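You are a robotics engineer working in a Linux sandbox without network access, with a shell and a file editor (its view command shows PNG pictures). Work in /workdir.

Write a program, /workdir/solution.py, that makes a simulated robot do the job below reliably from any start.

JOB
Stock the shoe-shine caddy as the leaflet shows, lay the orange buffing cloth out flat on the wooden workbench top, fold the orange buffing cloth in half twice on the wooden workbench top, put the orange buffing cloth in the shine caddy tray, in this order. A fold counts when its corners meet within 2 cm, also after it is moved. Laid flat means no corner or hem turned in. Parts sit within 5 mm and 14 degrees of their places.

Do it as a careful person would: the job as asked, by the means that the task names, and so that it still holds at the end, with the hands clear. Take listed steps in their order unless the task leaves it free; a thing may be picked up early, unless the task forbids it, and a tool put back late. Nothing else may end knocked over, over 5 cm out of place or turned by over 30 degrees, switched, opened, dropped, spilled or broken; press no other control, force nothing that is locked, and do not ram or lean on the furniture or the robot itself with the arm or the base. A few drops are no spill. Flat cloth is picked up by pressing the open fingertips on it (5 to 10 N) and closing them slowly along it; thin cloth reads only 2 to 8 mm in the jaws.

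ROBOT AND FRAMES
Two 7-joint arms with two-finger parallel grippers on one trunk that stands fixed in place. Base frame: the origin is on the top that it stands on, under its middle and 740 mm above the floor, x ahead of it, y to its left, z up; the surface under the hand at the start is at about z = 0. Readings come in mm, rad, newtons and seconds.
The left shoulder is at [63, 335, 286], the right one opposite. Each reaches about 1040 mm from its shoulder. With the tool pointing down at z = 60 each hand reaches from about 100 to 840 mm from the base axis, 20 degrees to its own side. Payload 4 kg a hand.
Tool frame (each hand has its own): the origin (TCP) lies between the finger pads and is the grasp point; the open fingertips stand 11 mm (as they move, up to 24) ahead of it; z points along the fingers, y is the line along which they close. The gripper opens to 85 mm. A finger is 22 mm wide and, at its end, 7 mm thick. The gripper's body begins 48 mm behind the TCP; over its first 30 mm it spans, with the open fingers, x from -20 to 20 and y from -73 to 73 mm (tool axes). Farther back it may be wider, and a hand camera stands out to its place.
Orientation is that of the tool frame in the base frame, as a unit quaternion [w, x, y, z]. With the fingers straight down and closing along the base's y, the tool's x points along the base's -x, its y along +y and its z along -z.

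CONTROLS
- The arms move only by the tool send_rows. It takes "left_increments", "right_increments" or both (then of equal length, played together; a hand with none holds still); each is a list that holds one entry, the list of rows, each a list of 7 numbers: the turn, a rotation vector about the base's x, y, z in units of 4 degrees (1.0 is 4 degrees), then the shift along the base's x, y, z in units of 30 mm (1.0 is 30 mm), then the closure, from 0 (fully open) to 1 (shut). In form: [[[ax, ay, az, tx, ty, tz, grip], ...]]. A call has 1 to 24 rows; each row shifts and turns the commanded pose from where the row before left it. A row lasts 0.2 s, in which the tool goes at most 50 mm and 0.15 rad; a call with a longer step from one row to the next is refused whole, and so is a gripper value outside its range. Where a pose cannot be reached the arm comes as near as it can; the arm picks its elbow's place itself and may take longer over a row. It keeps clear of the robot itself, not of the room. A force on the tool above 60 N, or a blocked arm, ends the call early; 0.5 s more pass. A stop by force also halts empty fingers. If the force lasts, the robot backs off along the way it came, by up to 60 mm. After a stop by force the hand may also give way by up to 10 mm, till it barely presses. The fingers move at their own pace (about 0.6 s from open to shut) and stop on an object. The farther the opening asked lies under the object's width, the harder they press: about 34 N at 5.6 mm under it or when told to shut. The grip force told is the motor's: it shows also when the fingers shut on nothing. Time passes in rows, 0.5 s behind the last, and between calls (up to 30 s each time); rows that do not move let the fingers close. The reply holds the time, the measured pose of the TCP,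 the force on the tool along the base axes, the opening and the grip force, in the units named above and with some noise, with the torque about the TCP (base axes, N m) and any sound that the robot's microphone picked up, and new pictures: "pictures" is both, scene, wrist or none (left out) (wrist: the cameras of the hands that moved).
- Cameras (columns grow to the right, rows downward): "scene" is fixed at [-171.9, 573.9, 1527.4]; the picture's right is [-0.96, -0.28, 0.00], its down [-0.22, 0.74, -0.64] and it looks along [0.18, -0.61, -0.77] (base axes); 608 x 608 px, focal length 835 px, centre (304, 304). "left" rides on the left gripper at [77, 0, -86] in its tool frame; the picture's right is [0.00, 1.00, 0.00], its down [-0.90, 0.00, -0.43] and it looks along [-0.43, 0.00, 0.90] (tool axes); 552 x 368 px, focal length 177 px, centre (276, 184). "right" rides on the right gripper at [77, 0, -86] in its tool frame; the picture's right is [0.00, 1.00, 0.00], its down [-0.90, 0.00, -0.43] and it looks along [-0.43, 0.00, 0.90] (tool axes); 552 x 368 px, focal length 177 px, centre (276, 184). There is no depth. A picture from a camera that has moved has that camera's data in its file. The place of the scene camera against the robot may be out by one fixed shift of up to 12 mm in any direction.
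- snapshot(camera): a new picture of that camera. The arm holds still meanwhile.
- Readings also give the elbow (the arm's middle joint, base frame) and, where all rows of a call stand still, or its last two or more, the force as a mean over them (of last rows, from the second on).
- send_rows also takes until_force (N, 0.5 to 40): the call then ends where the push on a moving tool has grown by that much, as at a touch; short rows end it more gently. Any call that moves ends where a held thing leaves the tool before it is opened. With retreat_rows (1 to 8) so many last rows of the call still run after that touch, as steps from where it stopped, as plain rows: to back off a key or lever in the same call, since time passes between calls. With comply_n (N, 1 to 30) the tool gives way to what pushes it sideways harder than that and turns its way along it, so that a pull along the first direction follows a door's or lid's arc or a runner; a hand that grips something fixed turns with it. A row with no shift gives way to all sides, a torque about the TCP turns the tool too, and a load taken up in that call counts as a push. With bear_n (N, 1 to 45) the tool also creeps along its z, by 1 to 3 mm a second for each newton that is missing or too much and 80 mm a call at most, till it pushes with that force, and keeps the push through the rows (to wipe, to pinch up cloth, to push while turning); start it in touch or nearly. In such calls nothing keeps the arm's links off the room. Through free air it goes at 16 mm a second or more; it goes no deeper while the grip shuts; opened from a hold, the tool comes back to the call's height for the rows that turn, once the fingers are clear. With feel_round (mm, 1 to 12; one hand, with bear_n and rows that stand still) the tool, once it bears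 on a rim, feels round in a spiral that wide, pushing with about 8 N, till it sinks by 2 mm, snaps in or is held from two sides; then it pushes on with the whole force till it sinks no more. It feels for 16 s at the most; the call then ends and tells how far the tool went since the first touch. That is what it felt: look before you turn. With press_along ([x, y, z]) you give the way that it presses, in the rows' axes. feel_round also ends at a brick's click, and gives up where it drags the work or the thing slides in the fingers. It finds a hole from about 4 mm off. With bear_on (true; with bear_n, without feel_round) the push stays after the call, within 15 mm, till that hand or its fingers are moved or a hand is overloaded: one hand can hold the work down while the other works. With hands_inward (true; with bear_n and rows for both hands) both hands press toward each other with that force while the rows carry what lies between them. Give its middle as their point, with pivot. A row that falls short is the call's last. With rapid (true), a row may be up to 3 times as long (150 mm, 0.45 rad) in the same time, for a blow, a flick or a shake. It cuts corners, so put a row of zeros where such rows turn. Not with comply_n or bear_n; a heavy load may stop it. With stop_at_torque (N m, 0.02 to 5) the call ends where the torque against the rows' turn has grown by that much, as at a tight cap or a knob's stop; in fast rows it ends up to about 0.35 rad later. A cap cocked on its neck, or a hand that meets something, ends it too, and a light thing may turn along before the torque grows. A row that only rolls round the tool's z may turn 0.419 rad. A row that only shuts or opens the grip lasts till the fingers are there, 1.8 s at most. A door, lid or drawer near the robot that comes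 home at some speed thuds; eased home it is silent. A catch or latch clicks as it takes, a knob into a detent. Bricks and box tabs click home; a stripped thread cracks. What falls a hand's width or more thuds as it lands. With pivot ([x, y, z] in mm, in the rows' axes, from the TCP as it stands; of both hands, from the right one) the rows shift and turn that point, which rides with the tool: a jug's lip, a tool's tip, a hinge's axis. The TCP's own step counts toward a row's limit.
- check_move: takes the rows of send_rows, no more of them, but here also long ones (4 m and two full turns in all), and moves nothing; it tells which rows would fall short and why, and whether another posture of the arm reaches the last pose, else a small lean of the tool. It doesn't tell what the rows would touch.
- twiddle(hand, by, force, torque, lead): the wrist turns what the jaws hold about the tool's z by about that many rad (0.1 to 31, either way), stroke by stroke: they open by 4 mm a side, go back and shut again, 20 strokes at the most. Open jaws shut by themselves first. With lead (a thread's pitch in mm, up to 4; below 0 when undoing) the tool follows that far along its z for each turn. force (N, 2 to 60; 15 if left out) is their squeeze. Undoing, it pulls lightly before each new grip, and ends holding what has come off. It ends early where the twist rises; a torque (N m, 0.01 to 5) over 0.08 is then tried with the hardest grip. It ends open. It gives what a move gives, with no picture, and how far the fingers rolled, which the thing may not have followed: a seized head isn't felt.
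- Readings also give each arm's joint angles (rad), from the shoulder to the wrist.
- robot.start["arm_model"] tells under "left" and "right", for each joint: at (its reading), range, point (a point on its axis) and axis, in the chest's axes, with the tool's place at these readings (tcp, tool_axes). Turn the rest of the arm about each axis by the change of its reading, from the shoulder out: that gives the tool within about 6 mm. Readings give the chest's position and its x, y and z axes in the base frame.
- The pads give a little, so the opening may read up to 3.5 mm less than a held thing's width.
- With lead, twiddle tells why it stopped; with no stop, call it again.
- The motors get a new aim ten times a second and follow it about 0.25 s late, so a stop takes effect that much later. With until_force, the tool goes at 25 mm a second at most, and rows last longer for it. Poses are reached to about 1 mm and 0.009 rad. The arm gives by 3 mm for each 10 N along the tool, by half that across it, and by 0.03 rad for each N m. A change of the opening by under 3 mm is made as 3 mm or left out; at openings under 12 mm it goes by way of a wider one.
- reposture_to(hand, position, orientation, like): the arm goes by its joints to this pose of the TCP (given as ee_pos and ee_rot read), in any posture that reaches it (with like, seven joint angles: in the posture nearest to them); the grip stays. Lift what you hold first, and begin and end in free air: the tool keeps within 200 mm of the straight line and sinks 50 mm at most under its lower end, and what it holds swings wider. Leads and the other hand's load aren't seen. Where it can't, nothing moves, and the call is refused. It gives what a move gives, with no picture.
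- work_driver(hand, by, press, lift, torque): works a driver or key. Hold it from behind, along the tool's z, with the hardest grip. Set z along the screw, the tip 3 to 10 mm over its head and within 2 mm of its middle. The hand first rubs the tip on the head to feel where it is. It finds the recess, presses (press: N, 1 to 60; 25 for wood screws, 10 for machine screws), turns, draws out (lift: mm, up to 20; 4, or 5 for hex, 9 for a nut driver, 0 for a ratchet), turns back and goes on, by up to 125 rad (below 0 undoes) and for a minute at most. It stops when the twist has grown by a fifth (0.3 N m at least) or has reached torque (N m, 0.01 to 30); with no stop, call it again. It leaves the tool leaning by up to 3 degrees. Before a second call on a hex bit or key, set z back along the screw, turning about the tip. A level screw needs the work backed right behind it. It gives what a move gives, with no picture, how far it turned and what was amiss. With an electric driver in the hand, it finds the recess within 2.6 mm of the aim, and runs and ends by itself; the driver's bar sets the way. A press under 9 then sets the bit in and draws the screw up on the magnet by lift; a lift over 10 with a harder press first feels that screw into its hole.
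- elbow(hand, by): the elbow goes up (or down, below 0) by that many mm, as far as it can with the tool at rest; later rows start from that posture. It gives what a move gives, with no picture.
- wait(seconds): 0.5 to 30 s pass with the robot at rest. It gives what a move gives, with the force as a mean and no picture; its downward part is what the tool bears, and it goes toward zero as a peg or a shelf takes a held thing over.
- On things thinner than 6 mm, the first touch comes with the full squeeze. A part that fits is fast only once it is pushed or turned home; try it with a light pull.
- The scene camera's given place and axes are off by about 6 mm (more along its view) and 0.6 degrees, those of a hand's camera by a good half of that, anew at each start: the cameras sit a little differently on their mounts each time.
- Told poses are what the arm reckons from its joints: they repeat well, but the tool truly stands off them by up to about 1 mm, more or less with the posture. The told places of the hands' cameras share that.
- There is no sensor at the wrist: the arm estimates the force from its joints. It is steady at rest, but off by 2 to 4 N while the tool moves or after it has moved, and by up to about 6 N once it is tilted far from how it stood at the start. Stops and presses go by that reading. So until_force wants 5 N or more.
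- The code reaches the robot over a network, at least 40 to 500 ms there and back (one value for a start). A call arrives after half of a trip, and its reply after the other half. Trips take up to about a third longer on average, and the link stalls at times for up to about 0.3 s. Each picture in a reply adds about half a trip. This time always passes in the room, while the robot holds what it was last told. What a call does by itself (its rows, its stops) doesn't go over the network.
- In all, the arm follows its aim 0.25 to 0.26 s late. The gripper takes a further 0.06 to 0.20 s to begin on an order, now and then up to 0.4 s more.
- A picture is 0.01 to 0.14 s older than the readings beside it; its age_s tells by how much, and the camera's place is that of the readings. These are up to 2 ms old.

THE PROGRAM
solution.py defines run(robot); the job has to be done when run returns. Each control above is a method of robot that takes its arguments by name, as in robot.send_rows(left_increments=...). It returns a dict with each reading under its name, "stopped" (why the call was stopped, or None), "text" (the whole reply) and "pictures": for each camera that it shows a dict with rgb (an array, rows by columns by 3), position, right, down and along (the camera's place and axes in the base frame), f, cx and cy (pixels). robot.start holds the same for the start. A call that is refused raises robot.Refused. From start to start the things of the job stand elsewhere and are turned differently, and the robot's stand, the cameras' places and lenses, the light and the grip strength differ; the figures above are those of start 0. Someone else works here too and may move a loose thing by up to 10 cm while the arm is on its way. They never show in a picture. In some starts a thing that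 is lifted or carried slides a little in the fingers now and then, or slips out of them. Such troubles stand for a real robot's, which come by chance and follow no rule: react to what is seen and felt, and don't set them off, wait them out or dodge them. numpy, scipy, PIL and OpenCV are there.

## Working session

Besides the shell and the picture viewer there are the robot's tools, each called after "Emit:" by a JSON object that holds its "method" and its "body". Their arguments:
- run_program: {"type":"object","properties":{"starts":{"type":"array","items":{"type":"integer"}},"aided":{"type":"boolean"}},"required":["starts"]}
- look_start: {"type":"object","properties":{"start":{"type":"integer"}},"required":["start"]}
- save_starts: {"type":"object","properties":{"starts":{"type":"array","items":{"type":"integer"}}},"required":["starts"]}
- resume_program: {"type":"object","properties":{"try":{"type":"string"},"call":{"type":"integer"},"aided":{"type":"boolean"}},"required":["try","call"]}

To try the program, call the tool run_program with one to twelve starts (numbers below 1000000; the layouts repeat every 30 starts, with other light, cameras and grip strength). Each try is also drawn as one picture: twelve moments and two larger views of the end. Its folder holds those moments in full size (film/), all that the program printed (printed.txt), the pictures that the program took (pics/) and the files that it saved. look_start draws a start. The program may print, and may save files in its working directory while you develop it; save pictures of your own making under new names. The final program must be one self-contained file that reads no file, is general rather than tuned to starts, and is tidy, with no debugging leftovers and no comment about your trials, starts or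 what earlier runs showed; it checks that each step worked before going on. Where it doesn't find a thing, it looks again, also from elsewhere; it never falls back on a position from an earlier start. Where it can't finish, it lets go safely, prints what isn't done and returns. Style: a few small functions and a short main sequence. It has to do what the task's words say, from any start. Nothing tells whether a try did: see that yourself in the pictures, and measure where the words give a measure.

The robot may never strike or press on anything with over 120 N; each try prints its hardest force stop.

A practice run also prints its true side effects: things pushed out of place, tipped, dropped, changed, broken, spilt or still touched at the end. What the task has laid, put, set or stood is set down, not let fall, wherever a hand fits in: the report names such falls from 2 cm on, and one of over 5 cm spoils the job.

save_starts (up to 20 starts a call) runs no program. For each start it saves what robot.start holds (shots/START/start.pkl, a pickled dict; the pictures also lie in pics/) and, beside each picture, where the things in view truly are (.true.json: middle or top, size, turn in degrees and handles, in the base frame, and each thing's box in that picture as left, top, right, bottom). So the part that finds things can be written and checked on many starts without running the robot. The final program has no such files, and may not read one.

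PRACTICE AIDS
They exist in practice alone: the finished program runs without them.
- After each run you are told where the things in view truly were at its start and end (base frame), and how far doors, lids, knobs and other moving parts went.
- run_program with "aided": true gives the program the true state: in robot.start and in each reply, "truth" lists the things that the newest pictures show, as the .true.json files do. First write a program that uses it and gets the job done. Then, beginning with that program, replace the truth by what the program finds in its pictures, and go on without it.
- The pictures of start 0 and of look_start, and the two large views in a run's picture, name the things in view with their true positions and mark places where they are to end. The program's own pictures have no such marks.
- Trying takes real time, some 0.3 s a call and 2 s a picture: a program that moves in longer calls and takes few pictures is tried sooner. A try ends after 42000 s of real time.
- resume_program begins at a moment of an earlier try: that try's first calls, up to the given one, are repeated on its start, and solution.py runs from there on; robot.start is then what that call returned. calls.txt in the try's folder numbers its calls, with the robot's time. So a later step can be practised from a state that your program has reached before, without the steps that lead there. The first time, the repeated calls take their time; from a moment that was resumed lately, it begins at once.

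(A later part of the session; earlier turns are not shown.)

Emit:
{"method": "run_program", "body": {"starts": [8,27,30,31,32,33,34,35,36,37,40,42], "aided": true}}

```text
start 8: the program ran to its end; ended at 1596 s after 582 calls; force stops 0; side effects: none; picture: runs/057_start8/film.png
truly, at the start (base frame, mm): black polish tin middle [5.0, -698.0, 24.0], turned 142.0 degrees; tan polish tin middle [98.0, -798.0, 12.0], turned 63.0 degrees; leather cream bottle middle [93.0, -717.0, 48.0], turned 1.0 degrees; polish dauber middle [231.0, -811.0, 13.0], turned -1.0 degrees; orange buffing cloth middle [208.0, -179.0, 20.0], its own corners [[169.0, -154.0, 1.0], [117.0, -224.0, 10.0], [251.0, -134.0, 19.0], [269.0, -74.0, 10.0]], 20% lying open; wooden workbench top top [340.0, -340.0, 0.0], turned -90.0 degrees; shine caddy tray top [181.0, -535.0, 18.0], turned -90.0 degrees; caddy leaflet middle [429.0, -290.0, 133.0], turned -90.0 degrees; blue work t-shirt middle [482.0, 143.0, 44.0], its own corners (two of the hem, then the upper outer ends) [[388.0, 135.0, 4.0], [492.0, 161.0, 2.0], [401.0, 14.0, 12.0], [413.0, 202.0, 1.0]], the middle of its top edge [592.0, 111.0, 4.0], 12% lying open; wooden shine caddy middle [145.0, -535.0, 28.0], turned -90.0 degrees; shining board middle [145.0, -590.0, 6.0], turned -90.0 degrees
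truly, at the end (base frame, mm): black polish tin middle [35.0, -461.0, 30.0], turned 122.0 degrees; tan polish tin middle [35.0, -524.0, 30.0], turned 43.0 degrees; leather cream bottle middle [34.0, -580.0, 54.0], turned -8.0 degrees; polish dauber middle [35.0, -622.0, 61.0], turned 77.0 degrees; orange buffing cloth middle [189.0, -535.0, 22.0], its own corners [[256.0, -457.0, 30.0], [256.0, -456.0, 24.0], [254.0, -464.0, 21.0], [257.0, -462.0, 19.0]], 26% lying open; wooden workbench top top [340.0, -340.0, 0.0], turned -90.0 degrees; shine caddy tray top [181.0, -535.0, 18.0], turned -90.0 degrees; caddy leaflet middle [430.0, -295.0, 133.0], turned -88.0 degrees; blue work t-shirt middle [482.0, 143.0, 44.0], its own corners (two of the hem, then the upper outer ends) [[388.0, 135.0, 4.0], [492.0, 161.0, 2.0], [401.0, 14.0, 12.0], [413.0, 202.0, 1.0]], the middle of its top edge [592.0, 111.0, 4.0], 12% lying open

start 27: the program ran to its end; ended at 2303 s after 873 calls; force stops 0; side effects: none; picture: runs/057_start27/film.png
truly, at the start (base frame, mm): black polish tin middle [-2.0, -736.0, 24.0], turned -70.0 degrees; tan polish tin middle [134.0, -718.0, 24.0], turned 150.0 degrees; leather cream bottle middle [172.0, -801.0, 36.0], turned 117.0 degrees; polish dauber middle [283.0, -698.0, 55.0], turned 170.0 degrees; orange buffing cloth middle [220.0, -148.0, 20.0], its own corners [[178.0, -135.0, 1.0], [129.0, -202.0, 18.0], [270.0, -109.0, 1.0], [256.0, -43.0, 2.0]], 20% lying open; wooden workbench top top [340.0, -340.0, 0.0], turned -90.0 degrees; shine caddy tray top [181.0, -535.0, 18.0], turned -90.0 degrees; caddy leaflet middle [433.0, -347.0, 133.0], turned -91.0 degrees; blue work t-shirt middle [482.0,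 143.0, 44.0], its own corners (two of the hem, then the upper outer ends) [[388.0, 135.0, 4.0], [492.0, 162.0, 2.0], [401.0, 14.0, 12.0], [413.0, 202.0, 1.0]], the middle of its top edge [592.0, 111.0, 4.0], 12% lying open; wooden shine caddy middle [145.0, -535.0, 28.0], turned -90.0 degrees; shining board middle [145.0, -590.0, 6.0], turned -90.0 degrees
truly, at the end (base frame, mm): black polish tin middle [36.0, -460.0, 30.0], turned -91.0 degrees; tan polish tin middle [36.0, -524.0, 30.0], turned 120.0 degrees; leather cream bottle middle [34.0, -580.0, 54.0], turned 107.0 degrees; polish dauber middle [36.0, -622.0, 61.0], turned 119.0 degrees; orange buffing cloth middle [479.0, -214.0, 4.0], its own corners [[551.0, -341.0, 9.0], [536.0, -81.0, 3.0], [310.0, -87.0, 8.0], [374.0, -356.0, 1.0]], 79% lying open; wooden workbench top top [340.0, -340.0, 0.0], turned -90.0 degrees; shine caddy tray top [181.0, -535.0, 18.0], turned -90.0 degrees; blue work t-shirt middle [482.0, 143.0, 44.0], its own corners (two of the hem, then the upper outer ends) [[388.0, 135.0, 4.0], [492.0, 162.0, 2.0], [401.0, 14.0, 12.0], [413.0, 202.0, 1.0]], the middle of its top edge [592.0, 111.0, 4.0], 12% lying open

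start 30: the program ran to its end; ended at 2308 s after 870 calls; force stops 0; side effects: none; picture: runs/057_start30/film.png
truly, at the start (base frame, mm): black polish tin middle [50.0, -776.0, 21.0], turned -118.0 degrees; tan polish tin middle [200.0, -712.0, 24.0], turned -90.0 degrees; leather cream bottle middle [117.0, -712.0, 48.0], turned -90.0 degrees; polish dauber middle [282.0, -753.0, 55.0], turned -126.0 degrees; orange buffing cloth middle [165.0, -146.0, 23.0], its own corners [[127.0, -121.0, 1.0], [72.0, -190.0, 13.0], [191.0, -102.0, 31.0], [194.0, -26.0, 1.0]], 22% lying open; wooden workbench top top [340.0, -340.0, 0.0], turned -90.0 degrees; shine caddy tray top [181.0, -535.0, 18.0], turned -90.0 degrees; blue work t-shirt middle [482.0, 143.0, 44.0], its own corners (two of the hem, then the upper outer ends) [[388.0, 135.0, 4.0], [492.0, 162.0, 2.0], [401.0, 14.0, 12.0], [413.0, 202.0, 1.0]], the middle of its top edge [592.0, 111.0, 4.0], 12% lying open; shining board middle [145.0, -590.0, 6.0], turned -90.0 degrees; wooden shine caddy middle [145.0, -535.0, 28.0], turned -90.0 degrees; caddy leaflet middle [479.0, -377.0, 133.0], turned -105.0 degrees
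truly, at the end (base frame, mm): black polish tin middle [36.0, -461.0, 30.0], turned -6.0 degrees; tan polish tin middle [36.0, -525.0, 30.0], turned -96.0 degrees; leather cream bottle middle [35.0, -579.0, 54.0], turned -97.0 degrees; polish dauber middle [35.0, -622.0, 61.0], turned -165.0 degrees; orange buffing cloth middle [415.0, -288.0, 10.0], its own corners [[322.0, -231.0, 23.0], [392.0, -272.0, 1.0], [384.0, -295.0, 6.0], [592.0, -344.0, 1.0]], 32% lying open; wooden workbench top top [340.0, -340.0, 0.0], turned -90.0 degrees; shine caddy tray top [181.0, -535.0, 18.0], turned -90.0 degrees; blue work t-shirt middle [482.0, 142.0, 44.0], its own corners (two of the hem, then the upper outer ends) [[388.0, 135.0, 4.0], [492.0, 162.0, 2.0], [411.0, 3.0, 11.0], [413.0, 202.0, 1.0]], the middle of its top edge [592.0, 111.0, 4.0], 12% lying open

start 31: the program ran to its end; ended at 2307 s after 821 calls; force stops 0; side effects: none; picture: runs/057_start31/film.png
truly, at the start (base frame, mm): black polish tin middle [8.0, -728.0, 24.0], turned -45.0 degrees; tan polish tin middle [93.0, -728.0, 24.0], turned 13.0 degrees; leather cream bottle middle [110.0, -807.0, 36.0], turned 30.0 degrees; polish dauber middle [343.0, -722.0, 13.0], turned 95.0 degrees; orange buffing cloth middle [244.0, -180.0, 19.0], its own corners [[196.0, -141.0, 1.0], [143.0, -215.0, 11.0], [290.0, -169.0, 1.0], [268.0, -67.0, 2.0]], 23% lying open; wooden workbench top top [340.0, -340.0, 0.0], turned -90.0 degrees; shine caddy tray top [181.0, -535.0, 18.0], turned -90.0 degrees; caddy leaflet middle [500.0, -375.0, 133.0], turned -94.0 degrees; blue work t-shirt middle [482.0, 143.0, 44.0], its own corners (two of the hem, then the upper outer ends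) [[388.0, 135.0, 4.0], [492.0, 161.0, 2.0], [401.0, 14.0, 12.0], [413.0, 202.0, 1.0]], the middle of its top edge [592.0, 111.0, 4.0], 12% lying open; wooden shine caddy middle [145.0, -535.0, 28.0], turned -90.0 degrees; shining board middle [145.0, -590.0, 6.0], turned -90.0 degrees
truly, at the end (base frame, mm): black polish tin middle [34.0, -460.0, 30.0], turned -65.0 degrees; tan polish tin middle [35.0, -524.0, 30.0], turned -6.0 degrees; leather cream bottle middle [34.0, -579.0, 54.0], turned 19.0 degrees; polish dauber middle [36.0, -622.0, 61.0], turned 178.0 degrees; orange buffing cloth middle [451.0, -211.0, 2.0], its own corners [[596.0, -365.0, 1.0], [309.0, -365.0, 13.0], [307.0, -56.0, 7.0], [598.0, -57.0, 3.0]], 98% lying open; wooden workbench top top [340.0, -340.0, 0.0], turned -90.0 degrees; shine caddy tray top [181.0, -535.0, 18.0], turned -90.0 degrees; blue work t-shirt middle [482.0, 143.0, 44.0], its own corners (two of the hem, then the upper outer ends) [[388.0, 135.0, 4.0], [492.0, 161.0, 2.0], [401.0, 14.0, 12.0], [413.0, 202.0, 1.0]], the middle of its top edge [592.0, 111.0, 4.0], 12% lying open

start 32: the program ran to its end; ended at 2304 s after 868 calls; force stops 0; side effects: none; picture: runs/057_start32/film.png
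truly, at the start (base frame, mm): black polish tin middle [435.0, -764.0, 24.0], turned -63.0 degrees; tan polish tin middle [516.0, -690.0, 24.0], turned -40.0 degrees; leather cream bottle middle [631.0, -751.0, 18.0], turned -137.0 degrees; polish dauber middle [667.0, -535.0, 13.0], turned -27.0 degrees; orange buffing cloth middle [213.0, -203.0, 18.0], its own corners [[165.0, -217.0, 1.0], [172.0, -308.0, 13.0], [218.0, -155.0, 10.0], [153.0, -101.0, 1.0]], 25% lying open; wooden workbench top top [410.0, -283.0, 0.0], turned -45.0 degrees; shine caddy tray top [436.0, -533.0, 18.0], turned -45.0 degrees; wooden shine caddy middle [410.0, -559.0, 28.0], turned -45.0 degrees; shining board middle [449.0, -598.0, 6.0], turned -45.0 degrees; caddy leaflet middle [514.0, -210.0, 133.0], turned -31.0 degrees; blue work t-shirt middle [169.0, 159.0, 44.0], its own corners (two of the hem, then the upper outer ends) [[108.0, 87.0, 4.0], [163.0, 180.0, 2.0], [203.0, 11.0, 12.0], [78.0, 152.0, 1.0]], the middle of its top edge [270.0, 214.0, 4.0], 12% lying open
truly, at the end (base frame, mm): black polish tin middle [280.0, -584.0, 30.0], turned -53.0 degrees; tan polish tin middle [325.0, -629.0, 30.0], turned -49.0 degrees; leather cream bottle middle [365.0, -667.0, 54.0], turned 131.0 degrees; polish dauber middle [394.0, -698.0, 61.0], turned -11.0 degrees; orange buffing cloth middle [309.0, -205.0, 8.0], its own corners [[164.0, -109.0, 15.0], [222.0, -122.0, 8.0], [447.0, -274.0, 11.0], [418.0, -239.0, 17.0]], 30% lying open; wooden workbench top top [410.0, -283.0, 0.0], turned -45.0 degrees; shine caddy tray top [436.0, -533.0, 18.0], turned -45.0 degrees; wooden shine caddy middle [410.0, -559.0, 28.0], turned -45.0 degrees; shining board middle [449.0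, -598.0, 6.0], turned -45.0 degrees

start 33: the program ran to its end; ended at 1331 s after 556 calls; force stops 0; side effects: none; picture: runs/057_start33/film.png
truly, at the start (base frame, mm): black polish tin middle [13.0, -775.0, 21.0], turned -149.0 degrees; tan polish tin middle [138.0, -784.0, 19.0], turned -27.0 degrees; leather cream bottle middle [117.0, -712.0, 48.0], turned -90.0 degrees; polish dauber middle [232.0, -752.0, 55.0], turned 76.0 degrees; orange buffing cloth middle [254.0, -198.0, 18.0], its own corners [[209.0, -168.0, 1.0], [153.0, -216.0, 11.0], [315.0, -169.0, 1.0], [297.0, -103.0, 2.0]], 22% lying open; wooden workbench top top [340.0, -340.0, 0.0], turned -90.0 degrees; shine caddy tray top [181.0, -535.0, 18.0], turned -90.0 degrees; caddy leaflet middle [442.0, -398.0, 133.0], turned -90.0 degrees; blue work t-shirt middle [482.0, 143.0, 44.0], its own corners (two of the hem, then the upper outer ends) [[388.0, 135.0, 4.0], [492.0, 162.0, 2.0], [401.0, 14.0, 12.0], [413.0, 202.0, 1.0]], the middle of its top edge [592.0, 111.0, 4.0], 12% lying open; wooden shine caddy middle [145.0, -535.0, 28.0], turned -90.0 degrees; shining board middle [145.0, -590.0, 6.0], turned -90.0 degrees
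truly, at the end (base frame, mm): black polish tin middle [35.0, -460.0, 30.0], turned -33.0 degrees; tan polish tin middle [35.0, -525.0, 30.0], turned 104.0 degrees; leather cream bottle middle [35.0, -581.0, 54.0], turned -100.0 degrees; polish dauber middle [35.0, -622.0, 61.0], turned 26.0 degrees; orange buffing cloth middle [192.0, -533.0, 22.0], its own corners [[263.0, -454.0, 25.0], [266.0, -463.0, 20.0], [265.0, -461.0, 19.0], [258.0, -460.0, 30.0]], 26% lying open; wooden workbench top top [340.0, -340.0, 0.0], turned -90.0 degrees; shine caddy tray top [181.0, -535.0, 18.0], turned -90.0 degrees; caddy leaflet middle [452.0, -400.0, 133.0], turned -80.0 degrees; blue work t-shirt middle [482.0, 143.0, 44.0], its own corners (two of the hem, then the upper outer ends) [[388.0, 135.0, 4.0], [492.0, 162.0, 2.0], [401.0, 14.0, 12.0], [413.0, 202.0, 1.0]], the middle of its top edge [592.0, 111.0, 4.0], 12% lying open

start 34: the program ran to its end; ended at 1685 s after 606 calls; force stops 0; side effects: none; picture: runs/057_start34/film.png
truly, at the start (base frame, mm): black polish tin middle [-7.0, -734.0, 24.0], turned -136.0 degrees; tan polish tin middle [171.0, -735.0, 24.0], turned 16.0 degrees; leather cream bottle middle [101.0, -732.0, 48.0], turned 78.0 degrees; polish dauber middle [260.0, -726.0, 55.0], turned -9.0 degrees; orange buffing cloth middle [218.0, -194.0, 19.0], its own corners [[175.0, -154.0, 1.0], [120.0, -196.0, 22.0], [293.0, -180.0, 3.0], [304.0, -129.0, 11.0]], 25% lying open; wooden workbench top top [340.0, -340.0, 0.0], turned -90.0 degrees; shine caddy tray top [181.0, -535.0, 18.0], turned -90.0 degrees; caddy leaflet middle [487.0, -371.0, 133.0], turned -102.0 degrees; blue work t-shirt middle [482.0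, 143.0, 44.0], its own corners (two of the hem, then the upper outer ends) [[388.0, 135.0, 4.0], [492.0, 161.0, 2.0], [401.0, 14.0, 12.0], [413.0, 202.0, 1.0]], the middle of its top edge [592.0, 111.0, 4.0], 12% lying open; wooden shine caddy middle [145.0, -535.0, 28.0], turned -90.0 degrees
truly, at the end (base frame, mm): black polish tin middle [35.0, -461.0, 30.0], turned -156.0 degrees; tan polish tin middle [35.0, -524.0, 30.0], turned 27.0 degrees; leather cream bottle middle [34.0, -580.0, 54.0], turned 66.0 degrees; polish dauber middle [35.0, -622.0, 61.0], turned -58.0 degrees; orange buffing cloth middle [190.0, -533.0, 23.0], its own corners [[252.0, -455.0, 34.0], [259.0, -455.0, 27.0], [258.0, -456.0, 25.0], [258.0, -459.0, 23.0]], 26% lying open; wooden workbench top top [340.0, -340.0, 0.0], turned -90.0 degrees; shine caddy tray top [181.0, -535.0, 18.0], turned -90.0 degrees; caddy leaflet middle [494.0, -380.0, 133.0], turned -100.0 degrees; blue work t-shirt middle [482.0, 143.0, 44.0], its own corners (two of the hem, then the upper outer ends) [[388.0, 135.0, 4.0], [492.0, 161.0, 2.0], [401.0, 14.0, 12.0], [413.0, 202.0, 1.0]], the middle of its top edge [592.0, 111.0, 4.0], 12% lying open

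start 35: the program ran to its end; ended at 565 s after 270 calls; force stops 0; side effects: none; picture: runs/057_start35/film.png
truly, at the start (base frame, mm): black polish tin middle [-2.0, -763.0, 24.0], turned -179.0 degrees; tan polish tin middle [172.0, -764.0, 24.0], turned -26.0 degrees; leather cream bottle middle [78.0, -786.0, 36.0], turned -23.0 degrees; polish dauber middle [293.0, -745.0, 55.0], turned -73.0 degrees; orange buffing cloth middle [203.0, -126.0, 20.0], its own corners [[145.0, -83.0, 1.0], [104.0, -150.0, 32.0], [241.0, -98.0, 15.0], [267.0, -46.0, 9.0]], 22% lying open; wooden workbench top top [340.0, -340.0, 0.0], turned -90.0 degrees; shine caddy tray top [181.0, -535.0, 18.0], turned -90.0 degrees; caddy leaflet middle [492.0, -365.0, 133.0], turned -79.0 degrees; blue work t-shirt middle [482.0, 143.0, 44.0], its own corners (two of the hem, then the upper outer ends) [[388.0, 135.0, 4.0], [492.0, 161.0, 2.0], [401.0, 14.0, 12.0], [413.0, 202.0, 1.0]], the middle of its top edge [592.0, 111.0, 4.0], 12% lying open; wooden shine caddy middle [145.0, -535.0, 28.0], turned -90.0 degrees; shining board middle [145.0, -590.0, 6.0], turned -90.0 degrees
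truly, at the end (base frame, mm): black polish tin middle [42.0, -460.0, 30.0], turned 162.0 degrees; tan polish tin middle [37.0, -524.0, 30.0], turned 20.0 degrees; leather cream bottle middle [35.0, -578.0, 54.0], turned -34.0 degrees; polish dauber middle [30.0, -622.0, 61.0], turned -112.0 degrees; orange buffing cloth middle [203.0, -126.0, 20.0], its own corners [[145.0, -83.0, 1.0], [104.0, -150.0, 32.0], [241.0, -98.0, 15.0], [267.0, -46.0, 9.0]], 22% lying open; wooden workbench top top [340.0, -340.0, 0.0], turned -90.0 degrees; wooden shine caddy middle [146.0, -543.0, 28.0], turned -94.0 degrees; shining board middle [145.0, -590.0, 6.0], turned -90.0 degrees

start 36: the program ran to its end; ended at 2306 s after 867 calls; force stops 0; side effects: caddy dauber on the floor; buffing cloth is still touched; picture: runs/057_start36/film.png
truly, at the start (base frame, mm): black polish tin middle [494.0, -815.0, 21.0], turned 24.0 degrees; tan polish tin middle [602.0, -718.0, 19.0], turned -134.0 degrees; leather cream bottle middle [545.0, -688.0, 48.0], turned -138.0 degrees; polish dauber middle [649.0, -616.0, 55.0], turned 86.0 degrees; orange buffing cloth middle [173.0, -191.0, 18.0], its own corners [[116.0, -192.0, 1.0], [118.0, -275.0, 15.0], [204.0, -126.0, 1.0], [125.0, -85.0, 2.0]], 22% lying open; wooden workbench top top [410.0, -283.0, 0.0], turned -45.0 degrees; shine caddy tray top [436.0, -533.0, 18.0], turned -45.0 degrees; wooden shine caddy middle [410.0, -558.0, 28.0], turned -45.0 degrees; shining board middle [449.0, -597.0, 6.0], turned -45.0 degrees; caddy leaflet middle [523.0, -228.0, 133.0], turned -41.0 degrees
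truly, at the end (base frame, mm): black polish tin middle [279.0, -584.0, 30.0], turned 65.0 degrees; tan polish tin middle [324.0, -629.0, 30.0], turned 167.0 degrees; leather cream bottle middle [362.0, -667.0, 54.0], turned -147.0 degrees; orange buffing cloth middle [449.0, 3.0, 214.0], its own corners [[566.0, -7.0, 44.0], [576.0, -64.0, 277.0], [317.0, 44.0, 322.0], [349.0, 52.0, 99.0]], 13% lying open; wooden workbench top top [410.0, -283.0, 0.0], turned -45.0 degrees; shine caddy tray top [435.0, -533.0, 18.0], turned -45.0 degrees; blue work t-shirt middle [169.0, 159.0, 44.0], its own corners (two of the hem, then the upper outer ends) [[108.0, 87.0, 4.0], [163.0, 180.0, 2.0], [203.0, 11.0, 12.0], [78.0, 152.0, 1.0]], the middle of its top edge [270.0, 214.0, 4.0], 12% lying open

start 37: the program ran to its end; ended at 463 s after 183 calls; force stops 0; side effects: none; picture: runs/057_start37/film.png
truly, at the start (base frame, mm): black polish tin middle [52.0, -732.0, 24.0], turned -83.0 degrees; tan polish tin middle [125.0, -794.0, 12.0], turned -97.0 degrees; leather cream bottle middle [158.0, -720.0, 48.0], turned -101.0 degrees; polish dauber middle [285.0, -720.0, 55.0], turned 178.0 degrees; orange buffing cloth middle [229.0, -167.0, 20.0], its own corners [[191.0, -127.0, 1.0], [135.0, -191.0, 21.0], [256.0, -125.0, 5.0], [277.0, -70.0, 1.0]], 18% lying open; wooden workbench top top [340.0, -340.0, 0.0], turned -90.0 degrees; shine caddy tray top [181.0, -535.0, 18.0], turned -90.0 degrees; shining board middle [145.0, -590.0, 6.0], turned -90.0 degrees; wooden shine caddy middle [145.0, -535.0, 28.0], turned -90.0 degrees; blue work t-shirt middle [482.0, 143.0, 44.0], its own corners (two of the hem, then the upper outer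 ends) [[388.0, 135.0, 4.0], [492.0, 161.0, 2.0], [401.0, 14.0, 12.0], [413.0, 202.0, 1.0]], the middle of its top edge [592.0, 111.0, 4.0], 12% lying open
truly, at the end (base frame, mm): black polish tin middle [36.0, -460.0, 30.0], turned -113.0 degrees; tan polish tin middle [35.0, -524.0, 30.0], turned -128.0 degrees; leather cream bottle middle [53.0, -562.0, 52.0], turned -124.0 degrees; polish dauber middle [35.0, -621.0, 61.0], turned 148.0 degrees; orange buffing cloth middle [229.0, -167.0, 20.0], its own corners [[191.0, -127.0, 1.0], [135.0, -191.0, 21.0], [256.0, -125.0, 5.0], [277.0, -70.0, 1.0]], 18% lying open; wooden workbench top top [340.0, -340.0, 0.0], turned -90.0 degrees; shine caddy tray top [181.0, -535.0, 18.0], turned -90.0 degrees; wooden shine caddy middle [145.0, -535.0, 28.0], turned -90.0 degrees; shining board middle [145.0, -590.0, 6.0], turned -90.0 degrees; caddy leaflet middle [457.0, -445.0, 133.0], turned -93.0 degrees

start 40: the program ran to its end; ended at 2303 s after 917 calls; force stops 0; side effects: none; picture: runs/057_start40/film.png
truly, at the start (base frame, mm): black polish tin middle [4.0, -754.0, 24.0], turned -16.0 degrees; tan polish tin middle [135.0, -725.0, 24.0], turned 140.0 degrees; leather cream bottle middle [142.0, -799.0, 36.0], turned 75.0 degrees; polish dauber middle [247.0, -808.0, 13.0], turned 179.0 degrees; orange buffing cloth middle [161.0, -175.0, 21.0], its own corners [[117.0, -160.0, 1.0], [69.0, -229.0, 11.0], [207.0, -127.0, 14.0], [218.0, -66.0, 7.0]], 20% lying open; wooden workbench top top [340.0, -340.0, 0.0], turned -90.0 degrees; shine caddy tray top [181.0, -535.0, 18.0], turned -90.0 degrees; shining board middle [145.0, -590.0, 6.0], turned -90.0 degrees;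 wooden shine caddy middle [145.0, -535.0, 28.0], turned -90.0 degrees; blue work t-shirt middle [482.0, 143.0, 44.0], its own corners (two of the hem, then the upper outer ends) [[388.0, 135.0, 4.0], [492.0, 162.0, 2.0], [401.0, 14.0, 12.0], [413.0, 202.0, 1.0]], the middle of its top edge [592.0, 111.0, 4.0], 12% lying open; caddy leaflet middle [504.0, -382.0, 133.0], turned -105.0 degrees
truly, at the end (base frame, mm): black polish tin middle [35.0, -460.0, 30.0], turned -36.0 degrees; tan polish tin middle [36.0, -523.0, 30.0], turned 109.0 degrees; leather cream bottle middle [34.0, -580.0, 54.0], turned 64.0 degrees; polish dauber middle [34.0, -622.0, 61.0], turned 24.0 degrees; orange buffing cloth middle [436.0, -208.0, 2.0], its own corners [[583.0, -54.0, 11.0], [296.0, -60.0, 15.0], [289.0, -358.0, 16.0], [577.0, -367.0, 8.0]], 99% lying open; wooden workbench top top [340.0, -340.0, 0.0], turned -90.0 degrees; shine caddy tray top [181.0, -535.0, 18.0], turned -90.0 degrees; blue work t-shirt middle [482.0, 143.0, 44.0], its own corners (two of the hem, then the upper outer ends) [[388.0, 135.0, 4.0], [492.0, 162.0, 2.0], [401.0, 14.0, 12.0], [413.0, 202.0, 1.0]], the middle of its top edge [592.0, 111.0, 4.0], 12% lying open; wooden shine caddy middle [145.0, -535.0, 28.0], turned -90.0 degrees

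start 42: the program ran to its end; ended at 2307 s after 879 calls; force stops 0; side effects: none; picture: runs/057_start42/film.png
truly, at the start (base frame, mm): black polish tin middle [459.0, -760.0, 24.0], turned -45.0 degrees; tan polish tin middle [552.0, -648.0, 24.0], turned 9.0 degrees; leather cream bottle middle [560.0, -793.0, 36.0], turned -106.0 degrees; polish dauber middle [691.0, -554.0, 13.0], turned -67.0 degrees; orange buffing cloth middle [216.0, -225.0, 23.0], its own corners [[162.0, -225.0, 1.0], [163.0, -310.0, 12.0], [217.0, -160.0, 25.0], [189.0, -111.0, 1.0]], 21% lying open; wooden workbench top top [410.0, -283.0, 0.0], turned -45.0 degrees; shine caddy tray top [436.0, -533.0, 18.0], turned -45.0 degrees; caddy leaflet middle [441.0, -165.0, 133.0], turned -46.0 degrees; wooden shine caddy middle [410.0, -559.0, 28.0], turned -45.0 degrees; shining board middle [449.0, -598.0, 6.0], turned -45.0 degrees
truly, at the end (base frame, mm): black polish tin middle [279.0, -585.0, 30.0], turned -46.0 degrees; tan polish tin middle [325.0, -630.0, 30.0], turned -11.0 degrees; leather cream bottle middle [364.0, -667.0, 54.0], turned -106.0 degrees; polish dauber middle [394.0, -696.0, 61.0], turned 50.0 degrees; orange buffing cloth middle [386.0, -113.0, 4.0], its own corners [[348.0, 91.0, 9.0], [229.0, -134.0, 2.0], [429.0, -314.0, 9.0], [547.0, -98.0, 1.0]], 88% lying open; wooden workbench top top [410.0, -283.0, 0.0], turned -45.0 degrees; shine caddy tray top [436.0, -533.0, 18.0], turned -45.0 degrees; wooden shine caddy middle [410.0, -559.0, 28.0], turned -45.0 degrees; blue work t-shirt middle [169.0, 159.0, 43.0], its own corners (two of the hem, then the upper outer ends) [[108.0, 86.0, 3.0], [163.0, 180.0, 2.0], [208.0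, 9.0, 10.0], [78.0, 152.0, 1.0]], the middle of its top edge [270.0, 214.0, 4.0], 12% lying open; shining board middle [449.0, -598.0, 6.0], turned -45.0 degrees
```

```bash
cd /workdir; ls dev; wc -l dev/p*.py; ls runs | tail -15
```

```text
a41.py
a42.py
a_corner.py
a_peek.py
a_tips.py
a_tips2.py
a_tips3.py
base.py
chain.py
chain2.py
e1.py
e2.py
e3.py
e4.py
e5.py
e6.py
e7.py
e8.py
e9.py
ed.py
emb.py
ex.sh
folds.py
free.py
grid.py
kin.py
last.sh
lib.py
maps.py
mk.sh
mka.sh
mkc.sh
mkr.sh
mks.sh
mock.py
mont.py
montage.py
mounts.pkl
old_p5.py
old_p5b.py
old_p5c.py
old_p5d.py
old_p5e.py
old_p5f.py
old_p5g.py
old_p5h.py
old_p5i.py
old_p5j.py
old_try49.py
old_try53.py
p0_head.py
p1_view.py
p2_arm.py
p3_find.py
p4_stock.py
p4b_leaflet.py
p5_cloth.py
p6_main.py
rect.py
res.sh
rr.py
s1.py
seq.py
summ.py
t_all.py
t_cal.py
t_col.py
t_f.py
t_find.py
t_fold.py
t_held.py
t_lane.py
t_leaf.py
t_m.py
t_m2.py
t_map.py
t_mask.py
t_mast.py
t_mock.py
t_pick.py
t_plan.py
t_plan2.py
t_post.py
t_prof.py
t_rec.py
t_res.py
t_stock.py
t_why.py
tops.py
v42.py
x_all.py
x_cloth.py
x_emb.py
x_flat.py
x_fold.py
x_leaf.py
x_note.py
x_pin.py
x_res.py
x_run.py
x_s0.py
x_spy.py
x_stock.py
x_truth.py
x_try.py
   18 dev/p0_head.py
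  177 dev/p1_view.py
  258 dev/p2_arm.py
  350 dev/p3_find.py
  233 dev/p4_stock.py
   59 dev/p4b_leaflet.py
  638 dev/p5_cloth.py
   44 dev/p6_main.py
 1777 total
054_start9
055_start9
056_start9
057_start27
057_start30
057_start31
057_start32
057_start33
057_start34
057_start35
057_start36
057_start37
057_start40
057_start42
057_start8
```

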